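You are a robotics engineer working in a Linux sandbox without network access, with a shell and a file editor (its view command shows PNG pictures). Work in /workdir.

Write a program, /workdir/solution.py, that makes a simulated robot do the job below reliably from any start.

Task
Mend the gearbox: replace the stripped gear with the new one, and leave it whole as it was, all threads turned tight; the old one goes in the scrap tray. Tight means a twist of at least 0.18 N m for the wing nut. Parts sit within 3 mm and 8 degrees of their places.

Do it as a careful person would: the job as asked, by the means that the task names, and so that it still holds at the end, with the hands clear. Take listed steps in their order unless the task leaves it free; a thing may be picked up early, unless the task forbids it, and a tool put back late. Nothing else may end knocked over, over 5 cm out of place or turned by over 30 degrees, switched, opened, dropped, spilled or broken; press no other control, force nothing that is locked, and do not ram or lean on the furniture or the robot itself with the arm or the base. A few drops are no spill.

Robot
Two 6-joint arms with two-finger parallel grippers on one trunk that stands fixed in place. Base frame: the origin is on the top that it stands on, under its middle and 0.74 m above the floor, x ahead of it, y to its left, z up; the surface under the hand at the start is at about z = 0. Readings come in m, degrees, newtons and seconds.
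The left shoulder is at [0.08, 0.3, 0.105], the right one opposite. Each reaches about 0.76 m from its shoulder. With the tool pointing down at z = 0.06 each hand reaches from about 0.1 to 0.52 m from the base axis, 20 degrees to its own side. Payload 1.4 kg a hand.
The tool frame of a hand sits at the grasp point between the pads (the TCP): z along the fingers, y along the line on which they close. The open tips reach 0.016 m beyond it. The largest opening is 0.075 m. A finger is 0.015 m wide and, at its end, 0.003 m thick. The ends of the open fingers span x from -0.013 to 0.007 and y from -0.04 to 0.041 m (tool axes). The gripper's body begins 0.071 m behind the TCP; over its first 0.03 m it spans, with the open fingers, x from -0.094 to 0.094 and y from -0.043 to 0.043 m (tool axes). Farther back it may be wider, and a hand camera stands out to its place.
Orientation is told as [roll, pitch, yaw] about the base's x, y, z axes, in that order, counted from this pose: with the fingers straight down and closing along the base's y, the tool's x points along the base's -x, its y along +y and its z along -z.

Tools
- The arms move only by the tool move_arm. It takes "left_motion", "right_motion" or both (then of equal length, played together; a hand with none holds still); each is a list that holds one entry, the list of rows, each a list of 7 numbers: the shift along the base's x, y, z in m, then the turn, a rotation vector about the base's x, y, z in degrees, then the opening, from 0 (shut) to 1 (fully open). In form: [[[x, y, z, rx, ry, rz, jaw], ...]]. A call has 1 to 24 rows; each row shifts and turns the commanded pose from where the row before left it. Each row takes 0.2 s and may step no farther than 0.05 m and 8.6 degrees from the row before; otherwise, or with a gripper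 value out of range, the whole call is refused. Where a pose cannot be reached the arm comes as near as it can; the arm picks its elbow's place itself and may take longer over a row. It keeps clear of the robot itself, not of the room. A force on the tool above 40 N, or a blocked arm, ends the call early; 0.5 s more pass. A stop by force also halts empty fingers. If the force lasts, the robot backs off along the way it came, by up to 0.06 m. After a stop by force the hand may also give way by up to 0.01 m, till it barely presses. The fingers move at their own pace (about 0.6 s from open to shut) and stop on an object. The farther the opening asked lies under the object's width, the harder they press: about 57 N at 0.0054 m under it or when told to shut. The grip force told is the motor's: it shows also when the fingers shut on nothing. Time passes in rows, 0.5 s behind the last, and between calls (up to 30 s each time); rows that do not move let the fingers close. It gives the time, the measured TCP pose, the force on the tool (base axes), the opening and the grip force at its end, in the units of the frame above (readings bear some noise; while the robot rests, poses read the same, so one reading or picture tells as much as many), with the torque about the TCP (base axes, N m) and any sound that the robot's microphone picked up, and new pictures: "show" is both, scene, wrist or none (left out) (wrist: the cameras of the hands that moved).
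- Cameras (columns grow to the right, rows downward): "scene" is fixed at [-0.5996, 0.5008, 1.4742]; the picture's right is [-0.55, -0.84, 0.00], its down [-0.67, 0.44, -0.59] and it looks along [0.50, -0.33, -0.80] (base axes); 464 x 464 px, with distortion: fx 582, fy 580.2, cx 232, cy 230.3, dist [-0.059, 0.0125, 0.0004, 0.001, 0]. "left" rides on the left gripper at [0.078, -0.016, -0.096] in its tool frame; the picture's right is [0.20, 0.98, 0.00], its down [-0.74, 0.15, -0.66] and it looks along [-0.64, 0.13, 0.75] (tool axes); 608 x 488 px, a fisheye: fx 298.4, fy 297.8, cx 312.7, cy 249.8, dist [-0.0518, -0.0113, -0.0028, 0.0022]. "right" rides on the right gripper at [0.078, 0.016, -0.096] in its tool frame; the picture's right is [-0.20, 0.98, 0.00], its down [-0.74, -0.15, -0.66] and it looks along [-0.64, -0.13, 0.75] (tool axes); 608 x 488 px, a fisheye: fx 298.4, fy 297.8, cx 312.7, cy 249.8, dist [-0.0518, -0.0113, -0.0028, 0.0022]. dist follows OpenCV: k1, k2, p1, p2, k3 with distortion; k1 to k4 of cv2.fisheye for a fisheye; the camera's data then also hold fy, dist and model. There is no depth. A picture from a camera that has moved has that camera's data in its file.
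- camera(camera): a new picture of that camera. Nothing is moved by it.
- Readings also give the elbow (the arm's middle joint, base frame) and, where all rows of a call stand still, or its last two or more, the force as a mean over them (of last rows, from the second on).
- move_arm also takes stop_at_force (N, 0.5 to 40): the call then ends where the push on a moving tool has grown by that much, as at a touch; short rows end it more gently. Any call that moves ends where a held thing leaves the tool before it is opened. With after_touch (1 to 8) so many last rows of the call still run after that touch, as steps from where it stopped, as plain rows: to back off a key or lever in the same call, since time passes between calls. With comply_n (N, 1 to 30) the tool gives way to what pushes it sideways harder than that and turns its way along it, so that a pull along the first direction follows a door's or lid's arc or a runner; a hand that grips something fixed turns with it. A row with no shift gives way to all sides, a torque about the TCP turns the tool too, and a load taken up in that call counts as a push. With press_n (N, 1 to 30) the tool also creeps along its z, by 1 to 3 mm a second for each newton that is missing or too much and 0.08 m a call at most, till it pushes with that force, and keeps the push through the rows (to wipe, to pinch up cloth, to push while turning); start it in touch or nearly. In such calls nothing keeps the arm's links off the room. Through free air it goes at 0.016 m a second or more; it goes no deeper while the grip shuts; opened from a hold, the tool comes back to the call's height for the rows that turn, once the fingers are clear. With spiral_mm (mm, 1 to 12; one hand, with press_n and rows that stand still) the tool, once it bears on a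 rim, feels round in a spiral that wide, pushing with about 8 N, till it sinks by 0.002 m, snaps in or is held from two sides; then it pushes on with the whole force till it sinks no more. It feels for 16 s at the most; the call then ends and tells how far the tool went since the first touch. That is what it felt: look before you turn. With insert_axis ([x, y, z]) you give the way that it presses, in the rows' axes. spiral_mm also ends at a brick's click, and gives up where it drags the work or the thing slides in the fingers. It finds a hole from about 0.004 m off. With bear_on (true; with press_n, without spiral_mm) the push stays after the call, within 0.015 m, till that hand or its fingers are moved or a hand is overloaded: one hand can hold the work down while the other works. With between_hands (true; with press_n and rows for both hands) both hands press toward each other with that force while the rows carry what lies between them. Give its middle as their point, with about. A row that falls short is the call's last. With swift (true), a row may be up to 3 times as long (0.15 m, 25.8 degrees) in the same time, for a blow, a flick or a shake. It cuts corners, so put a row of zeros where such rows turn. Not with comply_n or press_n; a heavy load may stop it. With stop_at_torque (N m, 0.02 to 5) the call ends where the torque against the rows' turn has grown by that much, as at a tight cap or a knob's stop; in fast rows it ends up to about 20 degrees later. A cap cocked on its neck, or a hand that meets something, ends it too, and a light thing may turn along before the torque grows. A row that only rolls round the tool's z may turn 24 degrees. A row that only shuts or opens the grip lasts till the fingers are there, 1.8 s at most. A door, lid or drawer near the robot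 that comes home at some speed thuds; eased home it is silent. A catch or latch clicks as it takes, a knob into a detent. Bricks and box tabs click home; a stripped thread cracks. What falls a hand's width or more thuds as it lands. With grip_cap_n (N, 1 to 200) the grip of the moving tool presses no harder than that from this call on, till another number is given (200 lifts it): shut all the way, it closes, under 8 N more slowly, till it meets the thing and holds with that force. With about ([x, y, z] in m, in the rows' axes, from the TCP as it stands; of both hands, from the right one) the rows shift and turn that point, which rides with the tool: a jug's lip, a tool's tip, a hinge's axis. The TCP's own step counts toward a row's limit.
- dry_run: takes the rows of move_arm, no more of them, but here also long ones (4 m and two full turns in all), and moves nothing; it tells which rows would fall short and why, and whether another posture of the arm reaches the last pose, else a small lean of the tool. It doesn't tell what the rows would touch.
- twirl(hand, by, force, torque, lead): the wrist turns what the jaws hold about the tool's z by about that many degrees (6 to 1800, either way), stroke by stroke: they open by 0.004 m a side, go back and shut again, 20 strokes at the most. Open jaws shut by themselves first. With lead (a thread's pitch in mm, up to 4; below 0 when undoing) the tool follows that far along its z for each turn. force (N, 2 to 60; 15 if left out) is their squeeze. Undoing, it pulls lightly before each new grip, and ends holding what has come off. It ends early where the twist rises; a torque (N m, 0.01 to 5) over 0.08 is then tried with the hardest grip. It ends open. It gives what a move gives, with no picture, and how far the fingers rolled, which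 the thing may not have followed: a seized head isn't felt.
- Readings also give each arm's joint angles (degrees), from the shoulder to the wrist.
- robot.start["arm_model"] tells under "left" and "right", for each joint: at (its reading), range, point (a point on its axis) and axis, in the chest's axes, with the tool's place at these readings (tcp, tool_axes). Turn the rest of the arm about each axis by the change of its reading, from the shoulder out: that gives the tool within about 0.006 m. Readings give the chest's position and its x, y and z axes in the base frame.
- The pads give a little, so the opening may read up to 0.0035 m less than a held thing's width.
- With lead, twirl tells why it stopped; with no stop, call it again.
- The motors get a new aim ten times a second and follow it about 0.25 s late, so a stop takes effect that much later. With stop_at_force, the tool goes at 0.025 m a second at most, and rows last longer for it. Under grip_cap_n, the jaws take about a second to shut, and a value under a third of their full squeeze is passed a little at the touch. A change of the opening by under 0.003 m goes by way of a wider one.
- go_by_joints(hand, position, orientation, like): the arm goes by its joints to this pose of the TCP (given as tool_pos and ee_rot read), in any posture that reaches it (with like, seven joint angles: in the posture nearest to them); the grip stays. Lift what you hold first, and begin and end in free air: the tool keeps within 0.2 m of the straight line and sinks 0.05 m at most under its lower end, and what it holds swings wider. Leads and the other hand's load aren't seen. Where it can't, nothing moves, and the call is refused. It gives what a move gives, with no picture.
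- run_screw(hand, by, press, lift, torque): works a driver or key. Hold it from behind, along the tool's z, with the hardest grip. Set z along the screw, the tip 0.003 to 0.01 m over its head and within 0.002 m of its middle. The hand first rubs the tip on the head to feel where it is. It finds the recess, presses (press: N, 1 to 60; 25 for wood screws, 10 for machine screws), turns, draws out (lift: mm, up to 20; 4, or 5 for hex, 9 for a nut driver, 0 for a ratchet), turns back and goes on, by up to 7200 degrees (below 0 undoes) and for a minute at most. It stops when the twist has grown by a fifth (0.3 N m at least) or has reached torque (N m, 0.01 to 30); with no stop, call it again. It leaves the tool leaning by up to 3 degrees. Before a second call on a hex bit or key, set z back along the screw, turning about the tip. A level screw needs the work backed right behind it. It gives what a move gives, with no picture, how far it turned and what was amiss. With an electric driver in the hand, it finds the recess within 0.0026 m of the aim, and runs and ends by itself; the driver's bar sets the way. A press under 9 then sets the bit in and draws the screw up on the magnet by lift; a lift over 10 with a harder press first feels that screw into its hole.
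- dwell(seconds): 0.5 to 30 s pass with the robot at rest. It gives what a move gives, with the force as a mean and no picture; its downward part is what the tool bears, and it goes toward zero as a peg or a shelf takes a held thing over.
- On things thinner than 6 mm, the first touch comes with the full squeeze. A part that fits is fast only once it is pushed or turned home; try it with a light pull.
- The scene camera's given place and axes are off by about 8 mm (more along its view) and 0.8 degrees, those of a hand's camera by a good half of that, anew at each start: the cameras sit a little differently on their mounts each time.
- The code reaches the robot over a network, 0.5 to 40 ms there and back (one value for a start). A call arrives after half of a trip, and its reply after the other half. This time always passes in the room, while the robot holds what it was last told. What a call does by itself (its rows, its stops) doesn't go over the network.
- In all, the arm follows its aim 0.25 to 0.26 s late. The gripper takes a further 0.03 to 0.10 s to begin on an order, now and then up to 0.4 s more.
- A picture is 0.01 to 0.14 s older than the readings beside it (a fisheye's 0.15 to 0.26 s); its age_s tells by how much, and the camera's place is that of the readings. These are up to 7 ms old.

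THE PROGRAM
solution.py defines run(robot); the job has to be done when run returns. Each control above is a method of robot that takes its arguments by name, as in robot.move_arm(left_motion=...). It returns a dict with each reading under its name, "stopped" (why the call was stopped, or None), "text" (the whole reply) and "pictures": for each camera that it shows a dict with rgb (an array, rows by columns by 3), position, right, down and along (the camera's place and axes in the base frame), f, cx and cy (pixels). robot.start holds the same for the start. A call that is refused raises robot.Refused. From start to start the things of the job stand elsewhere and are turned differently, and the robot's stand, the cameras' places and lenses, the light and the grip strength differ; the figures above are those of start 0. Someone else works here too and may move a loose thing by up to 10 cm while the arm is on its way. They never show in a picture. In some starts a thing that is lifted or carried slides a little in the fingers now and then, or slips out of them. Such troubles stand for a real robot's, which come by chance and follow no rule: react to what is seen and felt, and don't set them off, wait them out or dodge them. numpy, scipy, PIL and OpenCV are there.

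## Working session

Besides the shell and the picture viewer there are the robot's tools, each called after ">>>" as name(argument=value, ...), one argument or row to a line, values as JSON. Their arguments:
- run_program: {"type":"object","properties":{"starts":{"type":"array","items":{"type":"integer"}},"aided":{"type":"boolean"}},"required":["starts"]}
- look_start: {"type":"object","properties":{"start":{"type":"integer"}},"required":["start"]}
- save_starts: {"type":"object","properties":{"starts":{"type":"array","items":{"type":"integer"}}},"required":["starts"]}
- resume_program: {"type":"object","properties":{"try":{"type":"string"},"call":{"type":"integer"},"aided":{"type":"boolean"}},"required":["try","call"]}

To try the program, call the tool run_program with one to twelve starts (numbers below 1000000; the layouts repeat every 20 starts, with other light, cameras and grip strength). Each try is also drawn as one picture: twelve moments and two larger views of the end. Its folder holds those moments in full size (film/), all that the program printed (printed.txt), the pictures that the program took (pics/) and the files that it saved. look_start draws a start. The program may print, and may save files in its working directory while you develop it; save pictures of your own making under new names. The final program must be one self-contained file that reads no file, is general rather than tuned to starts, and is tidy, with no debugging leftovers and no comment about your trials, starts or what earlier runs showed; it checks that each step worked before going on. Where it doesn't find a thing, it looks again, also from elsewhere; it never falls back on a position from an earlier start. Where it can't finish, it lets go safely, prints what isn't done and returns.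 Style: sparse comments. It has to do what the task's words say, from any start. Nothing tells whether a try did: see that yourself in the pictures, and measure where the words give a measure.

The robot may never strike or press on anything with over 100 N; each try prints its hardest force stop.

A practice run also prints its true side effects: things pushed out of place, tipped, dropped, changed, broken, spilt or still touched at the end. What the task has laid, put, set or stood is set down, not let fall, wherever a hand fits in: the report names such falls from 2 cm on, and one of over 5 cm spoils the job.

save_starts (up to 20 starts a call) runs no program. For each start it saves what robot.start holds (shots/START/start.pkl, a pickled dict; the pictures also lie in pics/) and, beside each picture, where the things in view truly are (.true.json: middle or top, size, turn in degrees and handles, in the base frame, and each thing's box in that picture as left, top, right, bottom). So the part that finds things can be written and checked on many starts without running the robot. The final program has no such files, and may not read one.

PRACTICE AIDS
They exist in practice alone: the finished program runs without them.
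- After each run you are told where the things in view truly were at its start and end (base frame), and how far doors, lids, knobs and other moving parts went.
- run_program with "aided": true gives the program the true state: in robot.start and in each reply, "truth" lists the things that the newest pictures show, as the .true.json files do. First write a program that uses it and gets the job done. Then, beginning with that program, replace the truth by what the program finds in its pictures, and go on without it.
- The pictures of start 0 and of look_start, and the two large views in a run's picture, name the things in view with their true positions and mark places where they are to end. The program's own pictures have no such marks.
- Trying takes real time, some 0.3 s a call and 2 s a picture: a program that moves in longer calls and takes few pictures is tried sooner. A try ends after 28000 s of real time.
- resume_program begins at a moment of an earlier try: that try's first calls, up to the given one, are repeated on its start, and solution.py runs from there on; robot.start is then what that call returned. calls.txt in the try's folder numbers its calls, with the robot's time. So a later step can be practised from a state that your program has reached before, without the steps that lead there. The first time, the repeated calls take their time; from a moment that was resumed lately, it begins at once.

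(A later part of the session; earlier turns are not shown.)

```bash
cd /workdir; cat dev/fit.py dev/gb.py dev/fing.py dev/dl.py dev/mont.py
```

```text
from scipy.ndimage import uniform_filter1d, gaussian_filter1d
def T_(R=None,p=None):
    T=np.eye(4)
    if R is not None: T[:3,:3]=R
    if p is not None: T[:3,3]=p
    return T
def inv(T): return T_(T[:3,:3].T,-T[:3,:3].T@T[:3,3])
def ap(T,X): return np.asarray(X,float)@T[:3,:3].T+T[:3,3]
def ex(x): return T_(rv2R(x[3:]),x[:3])
def lg(T): return np.r_[T[:3,3],R2rv(T[:3,:3])]
def Rz(a): return rv2R([0,0,a])
AX={'z':np.eye(3),'y':np.array([[0,1,0],[0,0,1],[1,0,0.]]),'x':np.array([[0,0,1],[1,0,0],[0,1,0.]])}
class Cyl:
    def __init__(s,r,z0,z1,c=(0,0,0),ax='z',r1=None):
        s.r=r; s.r1=r if r1 is None else r1; s.z0=z0; s.z1=z1; s.T=T_(AX[ax],c); s.Ti=inv(s.T)
    def hides(s,o,X,m):
        o=ap(s.Ti,o); d=ap(s.Ti,X)-o; dz=np.where(np.abs(d[:,2])<1e-9,1e-9,d[:,2])
        a=(s.z0-m-o[2])/dz; b=(s.z1+m-o[2])/dz; lo=np.maximum(np.minimum(a,b),0); hi=np.minimum(np.maximum(a,b),1)
        t=np.clip(-(d[:,:2]@o[:2])/((d[:,:2]**2).sum(1)+1e-12),lo,hi); P=o+d*t[:,None]
        r=s.r+(s.r1-s.r)*np.clip((P[:,2]-s.z0)/(s.z1-s.z0),0,1)
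        return (lo<hi)&(np.hypot(P[:,0],P[:,1])<r+m)
    def ring(s,top,step,a0=0,a1=2*np.pi):
        r=s.r1 if top else s.r; a=np.linspace(a0,a1,max(8,int(r*(a1-a0)/step)),endpoint=False); z=np.full_like(a,s.z1 if top else s.z0)
        return ap(s.T,np.c_[r*np.cos(a),r*np.sin(a),z]),np.c_[-np.sin(a),np.cos(a),0*a]@s.T[:3,:3].T
    def sides(s,o,step):
        o=ap(s.Ti,o); D=np.hypot(o[0],o[1]); r=s.r+(s.r1-s.r)*(o[2]-s.z0)/(s.z1-s.z0); out=[]
        if D>abs(r)*1.02:
            for sg in (1,-1):
                a=np.arctan2(o[1],o[0])+sg*np.arccos(r/D); u=np.array([np.cos(a),np.sin(a),0])
                A,B=ap(s.T,[u*s.r+[0,0,s.z0],u*s.r1+[0,0,s.z1]])[::-sg]
                out.append(seg(A,B,step))
        return out
class Hull:
    def __init__(s,V):
        from scipy.spatial import ConvexHull
        s.V=np.array(V,float); s.E=ConvexHull(s.V).equations
    def hides(s,o,X,m):
        n=s.E[:,:3]; f0=n@o+s.E[:,3]-m; df=(X-o)@n.T; df=np.where(np.abs(df)<1e-12,1e-12,df); t=-f0/df
        return np.maximum(np.where(df<0,t,0).max(1),0)<np.minimum(np.where(df>0,t,1).min(1),1)
def box(x0,x1,y0,y1,z0,z1): return Hull([[x,y,z] for x in (x0,x1) for y in (y0,y1) for z in (z0,z1)])
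def seg(A,B,step):
    A=np.array(A,float); B=np.array(B,float); L=np.linalg.norm(B-A); n=max(3,int(L/step)); t=(np.arange(n)+.5)/n
    return A+(B-A)*t[:,None],np.tile((B-A)/L,(n,1))
def feat(rgb):
    im=cv2.GaussianBlur(rgb.astype(np.float32),(0,0),0.6)
    M=np.array([[1/3,1/3,1/3],[.5,.5,-1],[.7,-.7,0]],np.float32)
    return im@M.T
def visible(cam,Xc,others,mask):
    uv=cam.pc(Xc); h,w=cam.rgb.shape[:2]
    ok=(uv[:,0]>4)&(uv[:,0]<w-5)&(uv[:,1]>4)&(uv[:,1]<h-5)&(Xc[:,2]>0.01)
    if cam.fish: ok&=np.hypot(*(uv-[w/2,h/2]).T)<w/2-14
    if mask is not None:
        i=np.where(ok)[0]; ok[i]=mask[uv[i,1].astype(int),uv[i,0].astype(int)]==0
    for solids,T,m in others:
        Ti=inv(T)
        for so in solids:
            i=np.where(ok)[0]
            if len(i): ok[i]=~so.hides(Ti[:3,3],ap(Ti,Xc[i]),m)
    return ok
def measure(cam,curves,T,others,S,mask=None,pool=5):
    X=np.vstack([c[0] for c in curves]); D=np.vstack([c[1] for c in curves]); cid=np.concatenate([np.full(len(c[0]),i) for i,c in enumerate(curves)])
    Xc=ap(T,X); ok=visible(cam,Xc,others,mask)
    run=np.cumsum(np.r_[True,(cid[1:]!=cid[:-1])|(ok[1:]!=ok[:-1])]); idx=np.where(ok)[0]
    if len(idx)<pool: return None
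    uv=cam.pc(Xc[idx]); t=cam.pc(ap(T,X[idx]+D[idx]*1e-4))-uv; n=np.c_[t[:,1],-t[:,0]]/(np.linalg.norm(t,axis=1)[:,None]+1e-12)
    ss=np.arange(-S-2,S+2.1,0.5 if S<7 else 1.0); ds=ss[1]-ss[0]; G=(uv[:,None]+ss[None,:,None]*n[:,None]).astype(np.float32)
    if not hasattr(cam,'F'): cam.F=feat(cam.rgb)
    P=cv2.remap(cam.F,G[...,0],G[...,1],cv2.INTER_LINEAR,borderMode=cv2.BORDER_REPLICATE)
    P=uniform_filter1d(P,pool,axis=0); lum=P[...,0]+25
    P=gaussian_filter1d(P,0.7/ds,axis=1,order=1,mode='nearest')/ds
    h=pool//2; k=np.arange(h,len(idx)-h); k=k[run[idx[k-h]]==run[idx[k+h]]][::max(1,h)]
    if len(k)<2: return None
    P=P[k]; E=np.linalg.norm(P,axis=2); i=idx[k]
    for c,cv in enumerate(curves):
        if len(cv)>2 and cv[2] is not None:
            j=cid[i]==c; E[j]=np.maximum(P[j]@np.array(cv[2],np.float32),0)
    a,b,c=E[:,:-2],E[:,1:-1],E[:,2:]; pk=(b>a)&(b>=c)&(np.abs(ss[1:-1])<=S)
    off=ss[1:-1]+ds*np.clip(0.5*(a-c)/np.minimum(a-2*b+c,-1e-9),-.5,.5)
    return dict(i=i,cid=cid[i],X=X[i],uv=uv[k],n=n[k],off=off,E=np.where(pk,b,0)/lum[k,1:-1])
def pick(M,r,sig,e0=0.02):
    E=M['E']; q=E**2/(E**2+e0**2)*(E/(E.max(1,keepdims=True)+1e-9))**0.5
    d=M['off']-r[:,None]; sc=q/(1+(d/sig)**2)**2; j=sc.argmax(1); k=np.arange(len(j))
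    return M['off'][k,j],sc[k,j]
def jac(cam,T,X,n):
    Xc=ap(T,X); u=cam.pc(Xc); g=np.stack([((cam.pc(Xc+e*1e-5)-u)*n).sum(1)/1e-5 for e in T[:3,:3].T],1)
    return np.c_[g,np.cross(X,g)]
def fit(cam,model,T0,W,others=(),mask=None,sched=(8,4,2,1.2),Ts=None):
    T=T0.copy() if Ts is None else Ts.copy()
    for sig in sched:
        curves,solids=model(inv(T)[:3,3])
        M=measure(cam,curves,T,[(solids,T,-0.0003),*others],int(2*sig+2),mask)
        if M is None: return T,0,W,None
        J=jac(cam,T,M['X'],M['n']); x=np.zeros(6); x0=lg(inv(T0)@T)
        for it in range(6):
            d,w=pick(M,J@x,sig); w=w*0.3/max(1,sig/2)**2
            H=J.T@(J*w[:,None])+W; x=np.linalg.solve(H,J.T@(w*d)-W@x0)
        T=T@ex(x)
    M['d'],M['w']=pick(M,J@x,1.2); M['res']=M['d']-J@x; M['T']=T@inv(ex(x))
    return T,M['w'].mean(),H,M
def draw(cam,Ms,sc=2):
    im=cv2.resize(cam.rgb[:,:,::-1],None,fx=sc,fy=sc,interpolation=cv2.INTER_CUBIC)
    for M in Ms:
        if M is None: continue
        for u,n,d,r,w in zip(M['uv'],M['n'],M['d'],M['res'],M['w']):
            p=(u+n*(d-r)+.5)*sc-.5
            cv2.circle(im,tuple((p*8).astype(int)),8,(0,255,0) if w>.3 else (0,0,255),-1,cv2.LINE_AA,3)
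    return im
G=dict(px0=-.084,px1=.1145,py0=-.2,py1=.1145,pz=.009,hr=.060,cr=.061,cz=.0625,br=.0255,bz=.087,kr=.0135,kr0=.013,krt=.013,kz0=.092,kz1=.124,
  wx=.072,wz=.0446,wr=.015,wy=.06,mr=.035,my0=-.088,my1=-.185,fr=.039,fy=-.075,ly0=-.168,ly1=-.105,lx0=.061,lx1=.083,lz=.08,pb=0.)
def gbmodel(G):
    def model(o):
        g=type('g',(),G)
        hous=Cyl(g.hr,g.pz,.056); cov=Cyl(g.cr,.056,g.cz); boss=Cyl(g.br,g.cz,g.bz); cap=Cyl(g.kr0,g.kz0,g.kz1-.001,r1=g.kr); capt=Cyl(g.krt,g.kz0,g.kz1)
        c=(g.wx,0,g.wz); worm=Cyl(g.wr,g.fy,g.wy,(.068,0,.04),'y'); mot=Cyl(g.mr,g.my1,g.my0,c,'y'); fl=Cyl(g.fr,g.my0,g.fy,c,'y')
        sol=[hous,cov,boss,cap,worm,mot,fl,box(-.013,.013,-.087,.087,g.pz,.064),box(-.008,.008,.052,.094,.06,.084),box(-.008,.008,-.094,-.052,.06,.084)]
        cu=[]; Q=[(g.px0,g.py0),(g.px1,g.py0),(g.px1,g.py1),(g.px0,g.py1)]
        for k in range(4):
            A=np.array(Q[k]);B=np.array(Q[(k+1)%4]); n=np.array([B[1]-A[1],A[0]-B[0]]); z=g.pb if n@(o[:2]-A)>0 else g.pz
            X,D=seg([*A,z],[*B,z],.002); t=np.linspace(0.01,0.99,[100,150][k%2*0+(k+1)%2*0+k%2])[:,None]
            cu.append((np.array([*A,z])*(1-t)+t*np.array([*B,z]),np.tile(D[0],(len(t),1)),(0,1.3,0)))
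        def ring(cy,top,n):
            return cy.ring(top,2*np.pi*(cy.r)/(n+.5))
        def sides(cy,n): return cy.sides(o,(cy.z1-cy.z0)/(n+.5))
        cu+=[ring(cov,1,250),ring(boss,1,130),ring(capt,1,90),*sides(cap,30),*sides(mot,50),ring(hous,0,200),*sides(hous,30),ring(mot,0,100)]
        L=[(g.lx0,g.ly0,g.lz),(g.lx1,g.ly0,g.lz),(g.lx1,g.ly1,g.lz),(g.lx0,g.ly1,g.lz)]
        for k in range(4):
            A=np.array(L[k]);B=np.array(L[(k+1)%4]); cu.append(seg(A,B,np.linalg.norm(A-B)/(15.5,45.5)[k%2]))
        return cu,sol
    return model
def fingers(w):
    out=[]
    for sg in (1,-1):
        y=sg*w/2
        out.append(Hull([[x,y+sg*t,z] for x,t,z in [(-.003,0,.016),(.003,0,.016),(-.003,.003,.016),(.003,.003,.016),(-.03,0,-.072),(.03,0,-.072),(-.03,.028,-.065),(.03,.028,-.065)]]))
    out.append(box(-.035,.035,-.045,.045,-.12,-.071))
    return out
def tool_of(d): 
    r=d['read']; s=d['cam']; return T_(rpy2R(r[s+'_ee_rot']),r[s+'_tool_pos'])
def bluemask(rgb):
    a=cv2.GaussianBlur(rgb.astype(np.float32),(0,0),1)+8
    return ((np.log(a[...,2]/a[...,0])>0.42)&(a[...,2]>70)).astype(np.uint8)
def Wprior(T,sp,sr,at=None):
    # prior about a point 'at' (object frame; default camera)
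    o=inv(T)[:3,3] if at is None else at
    A=np.eye(6); A[:3,3:]=-np.array([[0,-o[2],o[1]],[o[2],0,-o[0]],[-o[1],o[0],0]])
    return A.T@np.diag(1/np.r_[[sp]*3,[np.radians(sr)]*3]**2)@A
def coarse(C,T0,Tt,G):
    u0=C.pc(ap(T0,[0,0,.108])); n,lab,st,ce=cv2.connectedComponentsWithStats(bluemask(C.rgb))
    A=27*32*(.298/np.linalg.norm(ap(T0,[0,0,.108])))**2
    c=[(np.linalg.norm(ce[i]-u0)+30*abs(np.log(st[i,4]/A)),i) for i in range(1,n)]
    if not c or min(c)[0]>90: return T0,0,None,None
    a=C.rayc(u0); b=C.rayc(ce[min(c)[1]]); best=None
    for roll in (0,-.05,.05):
        T1=T_(rv2R(b*roll)@rv2R(np.cross(a,b)))@T0
        r=fit(C,gbmodel(G),T0,Wprior(T0,.015,4),[(fingers(.075),Tt,.002)],sched=(10,7,4,2,1.5,1.2),Ts=T1)
        if best is None or r[1]>best[1]: best=r
    return best
F=dict(xa=.006,za=.016,ta=.002,ia=0.,xc=.006,zc=-.006,tc=.009,xd=.006,zd=-.04,td=.026,xe=-.008,ze=.014,xf=-.05,zf=-.04,jf=0.,je=0.)
def fmodel(F,w):
    def model(o):
        g=type('g',(),F); cu=[]
        for sg in (1,-1):
            P=lambda x,t,z:np.array([x,sg*(w/2+t),z])
            A=P(g.xa,g.ia,g.za);B=P(g.xa,g.ta,g.za);C=P(g.xc,g.tc,g.zc);D=P(g.xd,g.td,g.zd);E=P(g.xe,g.je,g.ze);H=P(g.xf,g.jf,g.zf)
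            L=[(A,B,6),(B,C,30),(C,D,40)]
            if sg*o[1]<w/2-.004: L+=[(H,E,50),(E,A,14)]
            for a,b,n in L:
                X,Dd=seg(*(a,b)[::sg],np.linalg.norm(a-b)/(n+.5)); cu.append((X,Dd,(1,0,0)))
        return cu,[]
    return model
MOUNT={}
for side,sg,z in (('left',1,-.0953),('right',-1,-.0962)):
    MOUNT[side]=T_(Rot.from_matrix(np.array([[.2034*sg,.9791,-.0006*sg],[-.739,.1533*sg,-.656],[-.6425,.1335*sg,.7546]]).T).as_matrix(),[.0783,-.0164*sg,z])
import sys,json,glob,pickle,os
sys.path.insert(0,'/workdir/dev')
from kin import *
exec(open('/workdir/dev/cam.py').read())
np.set_printoptions(precision=4,suppress=True,linewidth=200)
def loadpic(f):
    d=json.load(open(f[:-4]+'.json')); d['rgb']=cv2.imread(f)[:,:,::-1].copy(); return d
def loadrun(run):
    log=pickle.load(open(f'{run}/log.pkl','rb')); files={c:sorted(glob.glob(f'{run}/pics/*_{c}.png'),key=lambda f:int(os.path.basename(f).split('_')[0])) for c in ['left','right','scene']}
    out=[]; last=None
    for i,(name,kw,r,tag) in enumerate(log):
        if 'left_tool_pos' in r: last=r
        for c,p in r['pictures'].items():
            f=files[c].pop(0); d=dict(p); d['file']=f; d['cam']=c; d['read']=last; d['i']=i; d['truth']=r.get('truth'); out.append(d)
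    return log,out
def withrgb(d):
    d=dict(d); d['rgb']=cv2.imread(d['file'])[:,:,::-1].copy(); return d
exec(open('/workdir/dev/fit.py').read())
import sys,cv2,numpy as np,os
# mont.py out cols scale [rot] files...
out=sys.argv[1]; cols=int(sys.argv[2]); sc=float(sys.argv[3]); fs=sys.argv[4:]
flip=False
if fs[0]=='rot': flip=True; fs=fs[1:]
ims=[]
for f in fs:
    im=cv2.imread(f)
    if flip: im=im[::-1,::-1].copy()
    im=cv2.resize(im,None,fx=sc,fy=sc,interpolation=cv2.INTER_CUBIC if sc>1 else cv2.INTER_AREA)
    cv2.putText(im,os.path.basename(f),(3,14),0,0.5,(0,255,255),1)
    ims.append(im)
h=max(i.shape[0] for i in ims); w=max(i.shape[1] for i in ims)
rows=(len(ims)+cols-1)//cols
M=np.zeros((rows*h,cols*w,3),np.uint8)
for k,i in enumerate(ims): M[k//cols*h:k//cols*h+i.shape[0],k%cols*w:k%cols*w+i.shape[1]]=i
cv2.imwrite(out,M)
```

```bash
cd /workdir; cat dev/ba.py; cat solution.py | tail -40; ls start0/pics shots/0 shots/0/pics runs/004_start2 runs/004_start2/pics | head -90; cat shots/0/pics/*scene.true.json | head -60; python -c "
import pickle;d=pickle.load(open('dev/ba2.pkl','rb'));print(type(d)); 
print([x for x in d if isinstance(x,dict) and 'px0' in x])
print(pickle.load(open('dev/fing.pkl','rb')))" | cut -c1-2000
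```

```text
def bundle(views,mk,G,keys,sig=1.5,S=5,prior=0.003):
    # views: dicts with C,T,others,W,T0
    n=len(keys); Hs=np.eye(n)/prior**2; bs=np.zeros(n); keep=[]; sc=[]
    for v in views:
        C,T=v['C'],v['T']; o=inv(T)[:3,3]; cu,sol=mk(G,v)(o)
        M=measure(C,cu,T,[(sol,T,-.0003),*v['others']],S,v.get('mask'))
        if M is None: continue
        d,w=pick(M,np.zeros(len(M['uv'])),sig); sc.append(w.mean()); v['sc']=w.mean(); M['d']=d;M['res']=d;M['w']=w; v['M']=M; w=w*.3; J=jac(C,T,M['X'],M['n']); B=[]
        for k in keys:
            G2=dict(G); G2[k]+=1e-5; X=np.vstack([c[0] for c in mk(G2,v)(o)[0]])[M['i']]
            B.append(((C.pc(ap(T,X))-M['uv'])*M['n']).sum(1)/1e-5)
        B=np.array(B).T; A=J.T@(J*w[:,None])+v['W']; Cc=J.T@(B*w[:,None]); a=J.T@(w*d)-v['W']@lg(inv(v['T0'])@T); Ai=np.linalg.inv(A)
        Hs+=B.T@(B*w[:,None])-Cc.T@Ai@Cc; bs+=B.T@(w*d)-Cc.T@Ai@a; keep.append((v,Ai,a,Cc))
    g=np.linalg.solve(Hs,bs)
    for v,Ai,a,Cc in keep: v['T']=v['T']@ex(Ai@(a-Cc@g))
    for k,x in zip(keys,g): G[k]+=x
    return np.mean(sc),dict(zip(keys,np.sqrt(np.diag(np.linalg.inv(Hs)))))
        if jaw is not None: s.jaw=jaw
        d=np.array(p)-s.cp; rv=np.degrees(R2rv(R@s.cR.T))
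        n=int(max(1,np.ceil(np.linalg.norm(d)/step),np.ceil(np.linalg.norm(rv)/8)))
        rows=[[*map(float,d/n),*map(float,rv/n),s.jaw]]*n+[[0,0,0,0,0,0,s.jaw]]*hold
        s.robot.tag=(s.side,np.array(p),R)
        while rows:
            a=dict(kw)
            if show and len(rows)<=24: a['show']=show
            r=s.robot.move_arm(**{s.side+'_motion':[rows[:24]]},**a); rows=rows[24:]
        s.cp=np.array(p,float); s.cR=R; s.upd(r)
        if r['stopped'] or any('out of reach' in k for k in r):
            print('SHORT',r['text']); s.cp=s.p.copy(); s.cR=s.R.copy()
        return r
def run(robot):
    robot=Log(robot)
    np.set_printoptions(precision=2,suppress=True,linewidth=200)
    try:
      for side in ['left','right']:
        A=Arm(robot,side); sg=1 if side=='left' else -1
        p=np.array([0.33,0.34*sg,0.12]); R=pose(side,p,10); A.go(p,R)
        for j in [1,.7,.45,.25,.1,0]:
            A.go(p,jaw=j,hold=3); robot.camera(camera=side)
        A.go(p,jaw=1,hold=3)
        if side=='right': break
        def rep(t):
            qc,_=A.K.ik(A.cp,A.cR,A.q); q,_=A.K.ik(A.p,A.R,A.q); J=A.K.fk(q,True)[2]
            print(t,A.r['time_s'],(A.cp-A.p)*1000,np.degrees(qc-q),J.T@np.r_[A.r[side+'_force'],A.r[side+'_moment']])
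        for k in range(6):
            for dz in (0.03,0):
                A.go(p+[0,0,dz],step=0.01); rep(f'z{dz}')
                if k<3:
                    for i in range(2): A.go(A.cp); rep('   zero')
                    A.upd(robot.dwell(seconds=2)); rep('   dwell')
        for k in range(10): A.go(A.cp+[0,0,-.002]); rep('down2')
        for k in range(10): A.go(A.cp+[0,0.001,0]); rep('y1')
        for k in range(10): A.go(A.cp+[0.001,0,0]); rep('x1')
        for k in range(4):
            for dz in (0.03,0):
                A.go(p+[0,0,dz],step=0.002); rep(f'slow z{dz}')
    finally: robot.save()
runs/004_start2:
calls.txt
film
film.png
log.pkl
pics
printed.txt
solution.py

runs/004_start2/pics:
000_left.json
000_left.png
000_right.json
000_right.png
000_scene.json
000_scene.png
081_left.json
081_left.png
084_left.json
084_left.png
086_left.json
086_left.png
089_left.json
089_left.png
091_left.json
091_left.png
093_left.json
093_left.png
096_left.json
096_left.png
098_left.json
098_left.png
101_left.json
101_left.png
103_left.json
103_left.png
106_left.json
106_left.png
108_left.json
108_left.png
111_left.json
111_left.png
190_right.json
190_right.png
192_right.json
192_right.png
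195_right.json
195_right.png
197_right.json
197_right.png
199_right.json
199_right.png
201_right.json
201_right.png
203_right.json
203_right.png
206_right.json
206_right.png
208_right.json
208_right.png
210_right.json
210_right.png
212_right.json
212_right.png
215_right.json
215_right.png
217_right.json
217_right.png

shots/0:
pics
start.pkl

shots/0/pics:
000_left.json
000_left.png
000_left.true.json
000_right.json
000_right.png
000_right.true.json
000_scene.json
000_scene.png
000_scene.true.json

start0/pics:
000_left.json
000_left.png
000_right.json
000_right.png
000_scene.json
{"time_s": 0.0, "things": [{"name": "new gear", "centre": [0.27, 0.321, 0.018], "size": [0.1, 0.098, 0.036], "yaw": 151.0, "tilt": 0, "foot_top_z": [0.0, 0.036], "box": [101, 290, 133, 323]}, {"name": "gearbox cover", "centre": [0.31, 0.05, 0.072], "size": [0.17, 0.122, 0.031], "yaw": -90.0, "tilt": 0, "foot_top_z": [0.056, 0.087], "box": [167, 227, 218, 261]}, {"name": "wing nut", "centre": [0.31, 0.123, 0.073], "size": [0.038, 0.016, 0.02], "yaw": -90.0, "tilt": 0, "foot_top_z": [0.063, 0.083], "box": [165, 248, 176, 256]}, {"name": "wing nut", "centre": [0.31, -0.023, 0.073], "size": [0.038, 0.016, 0.02], "yaw": -90.0, "tilt": 0, "foot_top_z": [0.063, 0.083], "box": [208, 225, 219, 234]}, {"name": "spline cap", "centre": [0.31, 0.05, 0.108], "size": [0.027, 0.027, 0.032], "yaw": -90.0, "tilt": 0, "foot_top_z": [0.092, 0.124], "box": [187, 227, 196, 241]}, {"name": "scrap tray", "top": [0.32, -0.27, 0.004], "size": [0.152, 0.142], "yaw": -90.0}, {"name": "scrap tray", "centre": [0.32, -0.27, 0.015], "size": [0.16, 0.15, 0.03], "yaw": -90.0, "tilt": 0, "foot_top_z": [0.0, 0.03], "box": [244, 178, 299, 233]}, {"name": "leaflet", "centre": [0.599, 0.079, 0.133], "size": [0.42, 0.193, 0.265], "yaw":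 -70.0, "tilt": 0, "foot_top_z": [0.0, 0.265], "box": [71, 95, 204, 243]}, {"name": "parts bin", "centre": [0.665, -0.48, 0.063], "size": [0.15, 0.235, 0.125], "yaw": -88.0, "tilt": 0, "foot_top_z": [0.0, 0.125], "handles": [[0.551, -0.484, 0.065]], "box": [234, 71, 307, 140]}]}<class 'tuple'>
[{'px0': np.float64(-0.08482877070778569), 'px1': np.float64(0.11474479950620745), 'py0': np.float64(-0.20002793909139963), 'py1': np.float64(0.11523932404602515), 'pz': np.float64(0.010572603020622308), 'hr': np.float64(0.060193957092414756), 'cr': 0.061, 'cz': np.float64(0.06251772654382474), 'br': np.float64(0.025728662225805863), 'bz': np.float64(0.08668973171296748), 'kr': np.float64(0.013414886773297139), 'kr0': np.float64(0.013364066225163193), 'krt': np.float64(0.01347724018348987), 'kz0': 0.092, 'kz1': 0.124, 'wx': np.float64(0.07049413640568176), 'wz': np.float64(0.04661683533012245), 'wr': 0.015, 'wy': 0.06, 'mr': np.float64(0.0350637636028355), 'my0': -0.088, 'my1': np.float64(-0.18501201216414012), 'fr': 0.039, 'fy': -0.075, 'ly0': np.float64(-0.16810287653972755), 'ly1': np.float64(-0.10712092388745328), 'lx0': np.float64(0.06001738758540504), 'lx1': np.float64(0.08082748124708752), 'lz': np.float64(0.08316752217796275), 'pb': np.float64(0.0066479545385651016)}]
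({'xa': np.float64(0.006754599234526333), 'za': 0.016, 'ta': np.float64(0.002838171301146135), 'ia': np.float64(0.00017814650778542377), 'xc': np.float64(0.007032794958059204), 'zc': np.float64(-0.011517618711558677), 'tc': np.float64(0.007578894434103372), 'xd': np.float64(0.006998630369163002), 'zd': np.float64(-0.043144180701411676), 'td': np.float64(0.02077441379464044), 'xe': np.float64(-0.006068468063811305), 'ze': np.float64(0.014470724924436943), 'xf': np.float64(-0.052662228701437254), 'zf': np.float64(-0.03777013625109662), 'jf': np.float64(0.0024183897646838804), 'je': np.float64(-0.0002616685549290834)}, [{'s': 0, 'side': 'left', 'T': array([[ 0.20446145,  0.97886619,  0.00406086,  0.00217105],
       [-0.73623146,  0.15651225, -0.65838222, -0.00276742],
       [-0.64510367,  0.13162405,  0.75267281,  0.12861367],
       [ 0.        ,  0.        ,  0.        ,  1.        ]])}, {'s': 0, 'side': 'right', 'T': array([[-0.20478666,  0.97880588, -0.00121513,  0.00499485],
       [-0.7394001 , -0.15551118, -0.65506013, -0.00230086],
       [-0.64136567, -0.13324911,  0.75557578,  0.11776889],
       [ 0.        ,  0.        ,  0.        ,  1.        ]])}, {'s': 1, 'side': 'left', 'T': array([[ 2.04634365e-01,  9.78838001e-01, -9.71733423e-04,
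        -1.07211669e-03],
       [-7.39633029e-01,  1.53976138e-01, -6.55159776e-01,
        -2.12952431e-03],
       [-6.41145662e-01,  1.34786931e-01,  7.55489724e-01,
         1.36259803e-01],
       [ 0.00000000e+00,  0.00000000e+00,  0.00000000e+00,
         1.00000000e+00]])}, {'s': 1, 'side': 'right', 'T': array([[-2.01895103e-01,  9.79405799e-01,  1.62710558e-03,
         8.81773297e-04],
       [-7.39528559e-01, -1.51357074e-01, -6.55887602e-01,
        -2.58597470e-03],
       [-6.42133847e-01, -1.33623786e-01,  7.54856811e-01,
         1.26905654e-01],
       [ 0.00000000e+00,  0.00000000e+00,  0.00000000e+00,
         1.00000000e+00]])}, {'s': 2, 'side': 'left', 'T': array([[ 0.20003401,  0.97978243, -0.0035747 , -0.00250687],
       [-0.74005504,  0.14869784, -0.65590204,  0.00454545],
       [-0.64210975,  0.13384819,  0.75483756,  0.12234644],
       [ 0.        ,  0.        ,  0.        ,  1.        ]])}, {'s': 2, 'side': 'right', 'T': array([[-0.20841692,  0.97803825, -0.00188934, -0.00274162],
       [-0.73577511, -0.1580635 , -0.65852177,  0.00253032],
       [-0.64435811, -0.13585694,  0.75255931,  0.12808664],
       [ 0.        ,  0.        ,  0.        ,  1.        ]])}, {'s': 3, 'side': 'left', 'T': array([[ 2.00660292e-01,  9.79648101e-01, -5.00446025e-03,
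        -4.16679984e-04],
       [-7.41761178e-01,  1.48593274e-01, -6.53995713e-01,
        -2.14192652e-03],
       [-6.39942030e-01,  1.34943085e-01,  7.56481700e-01,
         1.18771983e-01],
       [ 0.00000000e+00,  0.00000000e+00,  0.00000000e+00,
         1.00000000e+00]])}, {'s': 3, 'side': 'right', 'T': array([[-0.20616127,  0.97851082, -0.00375499,  0.0019885 ],
       [-0.73885759, -0.15818267, -0.6550326 , -0.00249358],
       [-0.64155047, -0.13226795,  0.75559128,  0.1126605 ],
       [ 0.        ,  0.        ,  0.        ,  1.        ]])}, {'s': 4, 'side': 'left', 'T': array([[ 2.02567978e-01,  9.79266423e-01, -1.86763270e-03,
         1.21323147e-03],
       [-7.39851546e-01,  1.51793363e-01, -6.55422356e-01,
        -7.08669643e-04],
       [-6.41549612e-01,  1.34149352e-01,  7.55260251e-01,
         1.15330641e-01],
       [ 0.00000000e+00,  0.00000000e+00,  0.00000000e+00,
         1.00000000e+00]])}, {'s': 4, 'side': 'right', 'T': array([[-0.20530718,  0.97868253, -0.00542765, -0.00119328],
       [-0.73834147, -0.15852413, -0.65553182, -0.00545113],
       [-0.64241796, -0.13057793,  0.75514804,  0.12572647],
       [ 0.        ,  0.        ,  0.        ,  1.        ]])}, {'s': 5, 'side': 'left', 'T': array([[ 2.07745266e-01,  9.78159607e-01, -6.75922822e-03,
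        -4.30247676e-03],
       [-7.38908170e-01,  1.52396686e-01, -6.56345919e-01,
        -1.73711593e-04],
       [-6.40980983e-01,  1.41347207e-01,  7.54429816e-01,
         1.20962325e-01],
       [ 0.00000000e+00,  0.00000000e+00,  0.00000000e+00,
         1.00000000e+00]])}, {'s': 5, 'side': 'right', 'T': array([[-0.20457488,  0.97884437, -0.00357879, -0.00240708],
       [-0.73604857, -0.15623957, -0.65865143,  0.00218257],
       [-0.6452764 , -0.13210938,  0.75243969,  0.13143911],
       [ 0.        ,  0.        ,  0.        ,  1.        ]])}, {'s': 6, 'side': 'left', 'T': array([[ 0.20579057,  0.97859355,  0.00221499, -0.00108101],
       [-0.73895837,  0.15688025, -0.65523211, -0.00328184],
       [-0.64155341,  0.1332038 ,  0.75542437,  0.1162237 ],
       [ 0.        ,  0.        ,  0.        ,  1.        ]])}, {'s': 6, 'side': 'right', 'T': array([[-0.20200183,  0.97937321,  0.0048342 ,  0.00464496],
       [-0.739228  , -0.14922884, -0.65671357, -0.00248255],
       [-0.64244628, -0.13623092,  0.7541246 ,  0.11961062],
       [ 0.        ,  0.        ,  0.        ,  1.        ]])}, {'s': 7, 'side': 'left', 'T': array([[ 2.00736988e-01,  9.79635759e-01, -4.29427326e-03,
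        -2.51488098e-04],
       [-7.42136003e-01,  1.49206616e-01, -6.53430592e-01,
         1.44356743e-03],
       [-6.39483240e-01,  1.34354624e-01,  7.56974253e-01,
         1.25995714e-01],
       [ 0.00000000e+00,  0.00000000e+00,  0.00000000e+00,
         1.00000000e+00]])}, {'s': 7, 'side': 'right', 'T': array([[-0.20510849,  0.97872744, -0.00480628, -0.00263234],
       [-0.73911803, -0.15810972, -0.65475633, -0.00295001],
       [-0.64158791, -0.13074367,  0.75582475,  0.11454472],
       [ 0.        ,  0.        ,  0.        ,  1.        ]])}, {'s': 8, 'side': 'left', 'T': array([[ 0.20420796,  0.97891289, -0.00535436, -0.00128716],
       [-0.74010114,  0.15080552, -0.65536859, -0.00334613],
       [-0.6407413 ,  0.13779425,  0.75529023,  0.13632637],
       [ 0.        ,  0.        ,  0.        ,  1.        ]])}, {'s': 8, 'side': 'right', 'T': array([[-0.20043212,  0.97970706, -0.00101914, -0.00238719],
       [-0.73805985, -0.15167896, -0.6574657 , -0.00305185],
       [-0.64427837, -0.13102506,  0.75348379,  0.11496259],
       [ 0.        ,  0.        ,  0.        ,  1.        ]])}, {'s': 9, 'side': 'left', 'T': array([[ 2.06382050e-01,  9.78471248e-01,  6.82628456e-04,
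        -5.21402306e-03],
       [-7.37553377e-01,  1.56025306e-01, -6.57016834e-01,
        -6.55364202e-03],
       [-6.42978588e-01,  1.35093006e-01,  7.53875596e-01,
         1.25874072e-01],
       [ 0.00000000e+00,  0.00000000e+00,  0.00000000e+00,
         1.00000000e+00]])}, {'s': 9, 'side': 'right', 'T': array([[-0.20148194,  0.97949011,  0.00203933,  0.00225162],
       [-0.73863868, -0.15057056, -0.65707033, -0.00285742],
       [-0.64328682, -0.13389413,  0.75382652,  0.13411216],
       [ 0.        ,  0.        ,  0.        ,  1.        ]])}, {'s': 10, 'side': 'left', 'T': array([[ 0.20980075,  0.97774071,  0.00259608, -0.00624558],
       [-0.73899214,  0.16030824, -0.65436372, -0.00711744],
       [-0.64021423,  0.13536752,  0.75617549,  0.11613556],
       [ 0.        ,  0.        ,  0.        ,  1.        ]])}, {'s': 10, 'side': 'right', 'T': array([[-2.02405906e-01,  9.79301708e-01,  1.21012870e-04,
        -4.65473016e-03],
       [-7.39263820e-01, -1.52712890e-01, -6.55871770e-01,
         1.76970745e-03],
       [-6.42277864e-01, -1.32841780e-01,  7.54872312e-01,
         1.29431907e-01],
       [ 0.00000000e+00,  0.00000000e+00,  0.00000000e+00,
         1.00000000e+00]])}, {'s': 11, 'side': 'left', 'T': array([[ 2.01095899e-01,  9.79550747e-01, -6.38537884e-03,
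        -9.30075566e-04],
       [-7.39629610e-01,  1.47561112e-01, -6.56638225e-01,
        -1.56479167e-03],
       [-6.42268230e-01,  1.36770069e-01,  7.54178672e-01,
         1.30794819e-01],
       [ 0.00000000e+00,  0.00000000e+00,  0.00000000e+00,
         1.00000000e+00]])}, {'s': 11, 'side': 'right', 'T': array([[-0.20136844,  0.97951449,  0.00145174, -0.00105808],
       [-0.7397756 , -0.15111119, -0.65566567, -0.00578367],
       [-0.64201465, -0.13310434,  0.75504995,  0.12413367],
       [ 0.        ,  0.        ,  0.        ,  1.        ]])}, {'s': 12, 'side': 'left', 'T': array([[ 2.04364143e-01,  9.78894869e-01,  3.64429324e-04,
        -1.42647795e-03],
       [-7.36916179e-01,  1.54091222e-01, -6.58187238e-01,
        -8.19137489e-03],
       [-6.44352266e-01,  1.34241317e-01,  7.52854187e-01,
         1.22524425e-01],
       [ 0.00000000e+00,  0.00000000e+00,  0.00000000e+00,
         1.00000000e+00]])}, {'s': 12, 'side': 'right', 'T': array([[-1.99730528e-01,  9.79850864e-01,  2.57975875e-05,
        -2.87845604e-03],
       [-7.40806377e-01, -1.50987022e-01, -6.54529473e-01,
        -3.27434369e-03],
       [-6.41337374e-01, -1.30748628e-01,  7.56036486e-01,
         1.21832329e-01],
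       [ 0.00000000e+00,  0.00000000e+00,  0.00000000e+00,
         1.00000000e+00]])}, {'s': 13, 'side': 'left', 'T': array([[ 1.98872987e-01,  9.80001868e-01, -6.77308721e-03,
        -8.20928164e-04],
       [-7.45402227e-01,  1.46771274e-01, -6.50256652e-01,
         2.24238523e-03],
       [-6.36258638e-01,  1.34367157e-01,  7.59684416e-01,
         1.31553997e-01],
       [ 0.00000000e+00,  0.00000000e+00,  0.00000000e+00,
         1.00000000e+00]])}, {'s': 13, 'side': 'right', 'T': array([[-2.01816057e-01,  9.79387209e-01,  8.42460827e-03,
        -9.29197231e-04],
       [-7.35760406e-01, -1.45924700e-01, -6.61333961e-01,
        -1.70039460e-03],
       [-6.46472664e-01, -1.39666305e-01,  7.50044278e-01,
         1.20096101e-01],
       [ 0.00000000e+00,  0.00000000e+00,  0.00000000e+00,
         1.00000000e+00]])}, {'s': 14, 'side': 'left', 'T': array([[ 0.20631532,  0.97848303,  0.00222476, -0.00307224],
       [-0.73875237,  0.15725769, -0.6553739 , -0.00687274],
       [-0.6416221 ,  0.13357013,  0.75530133,  0.1356883 ],
       [ 0.        ,  0.        ,  0.        ,  1.        ]])}, {'s': 14, 'side': 'right', 'T': array([[-0.20083037,  0.97962175,  0.00289604, -0.00120382],
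       [-0.73799767, -0.14935004, -0.65806839, -0.00113735],
       [-0.64422558, -0.13429739,  0.7529526 ,  0.12373836],
       [ 0.        ,  0.        ,  0.        ,  1.        ]])}, {'s': 15, 'side': 'left', 'T': array([[ 2.02779354e-01,  9.79224239e-01,  6.50912609e-04,
         8.89080364e-05],
       [-7.35904891e-01,  1.52830844e-01, -6.59611041e-01,
        -5.22242821e-03],
       [-6.46006599e-01,  1.33276491e-01,  7.51606846e-01,
         1.20451354e-01],
       [ 0.00000000e+00,  0.00000000e+00,  0.00000000e+00,
         1.00000000e+00]])}, {'s': 15, 'side': 'right', 'T': array([[-2.03666554e-01,  9.79040134e-01,  5.92644163e-04,
         1.75347699e-03],
       [-7.40012068e-01, -1.53545927e-01, -6.54832641e-01,
         6.84595618e-04],
       [-6.41016438e-01, -1.33806071e-01,  7.55773684e-01,
         1.32694032e-01],
       [ 0.00000000e+00,  0.00000000e+00,  0.00000000e+00,
         1.00000000e+00]])}, {'s': 16, 'side': 'left', 'T': array([[ 0.19920136,  0.97995723,  0.00162515, -0.0016466 ],
       [-0.73887757,  0.15128472, -0.65663755, -0.00182828],
       [-0.64372258,  0.1296023 ,  0.75420454,  0.12789181],
       [ 0.        ,  0.        ,  0.        ,  1.        ]])}, {'s': 16, 'side': 'right', 'T': array([[-0.20577755,  0.97859709, -0.00182422, -0.00190741],
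       [-0.74114848, -0.15706403, -0.6527096 , -0.00170213],
       [-0.63902623, -0.13296097,  0.757606  ,  0.12728434],
       [ 0.        ,  0.        ,  0.        ,  1.        ]])}, {'s': 17, 'side': 'left', 'T': array([[ 0.20298148,  0.97916073, -0.00654035, -0.00413138],
       [-0.73847039,  0.14869296, -0.65768678, -0.00515439],
       [-0.64300856,  0.13832809,  0.75326312,  0.11890912],
       [ 0.        ,  0.        ,  0.        ,  1.        ]])}, {'s': 17, 'side': 'right', 'T': array([[-0.20723617,  0.97829009, -0.00129329,  0.00178224],
       [-0.73875288, -0.15736014, -0.65534874, -0.00139329],
       [-0.64132469, -0.13485654,  0.75532533,  0.12304788],
       [ 0.        ,  0.        ,  0.        ,  1.        ]])}, {'s': 18, 'side': 'left', 'T': array([[ 2.02228817e-01,  9.79337527e-01, -1.23038232e-03,
         1.01021143e-03],
       [-7.40683025e-01,  1.52125574e-01, -6.54405430e-01,
         3.91927566e-05],
       [-6.40696623e-01,  1.33250959e-01,  7.56142857e-01,
         1.18802873e-01],
       [ 0.00000000e+00,  0.00000000e+00,  0.00000000e+00,
         1.00000000e+00]])}, {'s': 18, 'side': 'right', 'T': array([[-0.20189698,  0.9794048 ,  0.00195978, -0.00458728],
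       [-0.73567422, -0.1503322 , -0.66044203, -0.00162722],
       [-0.64654547, -0.13478302,  0.75087448,  0.12365502],
       [ 0.        ,  0.        ,  0.        ,  1.        ]])}, {'s': 19, 'side': 'left', 'T': array([[ 2.05084220e-01,  9.78743456e-01, -1.30787321e-03,
         1.57750984e-04],
       [-7.41202584e-01,  1.54437358e-01, -6.53274698e-01,
        -2.88804946e-03],
       [-6.39186351e-01,  1.34945731e-01,  7.57119844e-01,
         1.22748037e-01],
       [ 0.00000000e+00,  0.00000000e+00,  0.00000000e+00,
         1.00000000e+00]])}, {'s': 19, 'side': 'right', 'T': array([[-0.20479672,  0.9788032 ,  0.00161029,  0.00247805],
       [-0.73761981, -0.15325164, -0.65759482, -0.00220602],
       [-0.64340913, -0.13586104,  0.75337007,  0.12650913],
       [ 0.        ,  0.        ,  0.        ,  1.        ]])}])
```

View /workdir/start0/pics/000_scene.png

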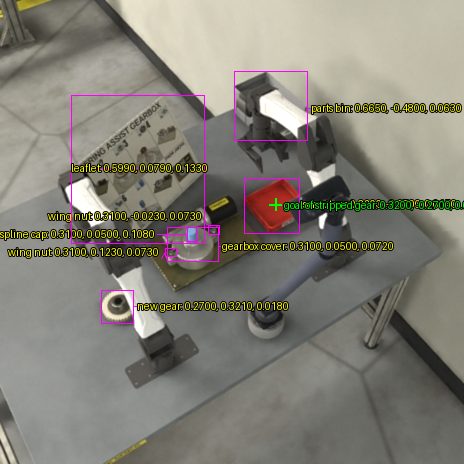

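```bash
cd /workdir; P=runs/004_start2/pics; python dev/mont.py /tmp/m.png 3 0.9 rot $P/081_left.png $P/089_left.png $P/098_left.png $P/108_left.png $P/195_right.png $P/210_right.png; sed -n 1,5p runs/004_start2/calls.txt; tail -5 runs/004_start2/calls.txt;  tail -32 runs/004_start2/solution.py
```

```text
1 1.2 s move_arm
2 2.4 s move_arm
3 4.9 s dwell
4 5.6 s move_arm
5 6.4 s move_arm
184 209.6 s move_arm
185 209.6 s camera
186 212.2 s move_arm
187 212.2 s camera
188 214.3 s move_arm
        n=int(max(1,np.ceil(np.linalg.norm(d)/step),np.ceil(np.linalg.norm(rv)/8)))
        rows=[[*map(float,d/n),*map(float,rv/n),s.jaw]]*n+[[0,0,0,0,0,0,s.jaw]]*hold
        s.robot.tag=(s.side,np.array(p),R)
        while rows:
            a=dict(kw)
            if show and len(rows)<=24: a['show']=show
            r=s.robot.move_arm(**{s.side+'_motion':[rows[:24]]},**a); rows=rows[24:]
        s.cp=np.array(p,float); s.cR=R; s.upd(r)
        if r['stopped'] or any('out of reach' in k for k in r):
            print('SHORT',r['text']); s.cp=s.p.copy(); s.cR=s.R.copy()
        return r
def run(robot):
    robot=Log(robot)
    rng=np.random.default_rng(0)
    g=np.array([t['centre'] for t in robot.start['truth'] if t['name']=='gearbox cover'][0])
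    try:
      for side in ['left','right']:
        A=Arm(robot,side); home=A.p.copy(); sg=1 if side=='left' else -1
        b=np.array([0.06,0.3*sg,0]); u=g-b; u[2]=0; D=np.linalg.norm(u); u/=D; v=np.array([-u[1],u[0],0])
        p=np.array([0.36,0.3*sg,0.17]); A.go(p,pose(side,p,20))
        for i in range(60):
            sc=[0.02,0.005,0.002,0.01][i%4]
            pp=p+rng.normal(size=3)*sc if i%4==0 else A.cp+rng.normal(size=3)*sc
            RR=rv2R(rng.normal(size=3)*sc*3)@(pose(side,p,20) if i%4==0 else A.cR)
            A.go(pp,RR,hold=2 if i%3==0 else 0)
            if i%10==0: robot.tag=None; robot.dwell(seconds=2)
        for r,l,z,t,sp in [(0.25,0,0.22,20,0),(0.25,0,0.165,5,0),(0.28,0.06,0.18,10,-30),(0.28,-0.06,0.18,10,30),(0.2,0,0.18,25,0),(0.3,0,0.25,30,0),(0.33,0,0.17,15,0),
                           (0.33,0,0.17,15,60),(0.33,0,0.17,15,-60),(D,0,0.17,25,0),(0.3,0.08,0.2,25,-45),(0.3,-0.08,0.2,25,45),(0.25,0,0.22,20,0)]:
            pp=b+u*r+v*l+[0,0,z]
            if A.go(pp,pose(side,pp,t,sp),hold=2): robot.camera(camera=side)
        A.go(p,pose(side,p,20))
    finally: robot.save()
```

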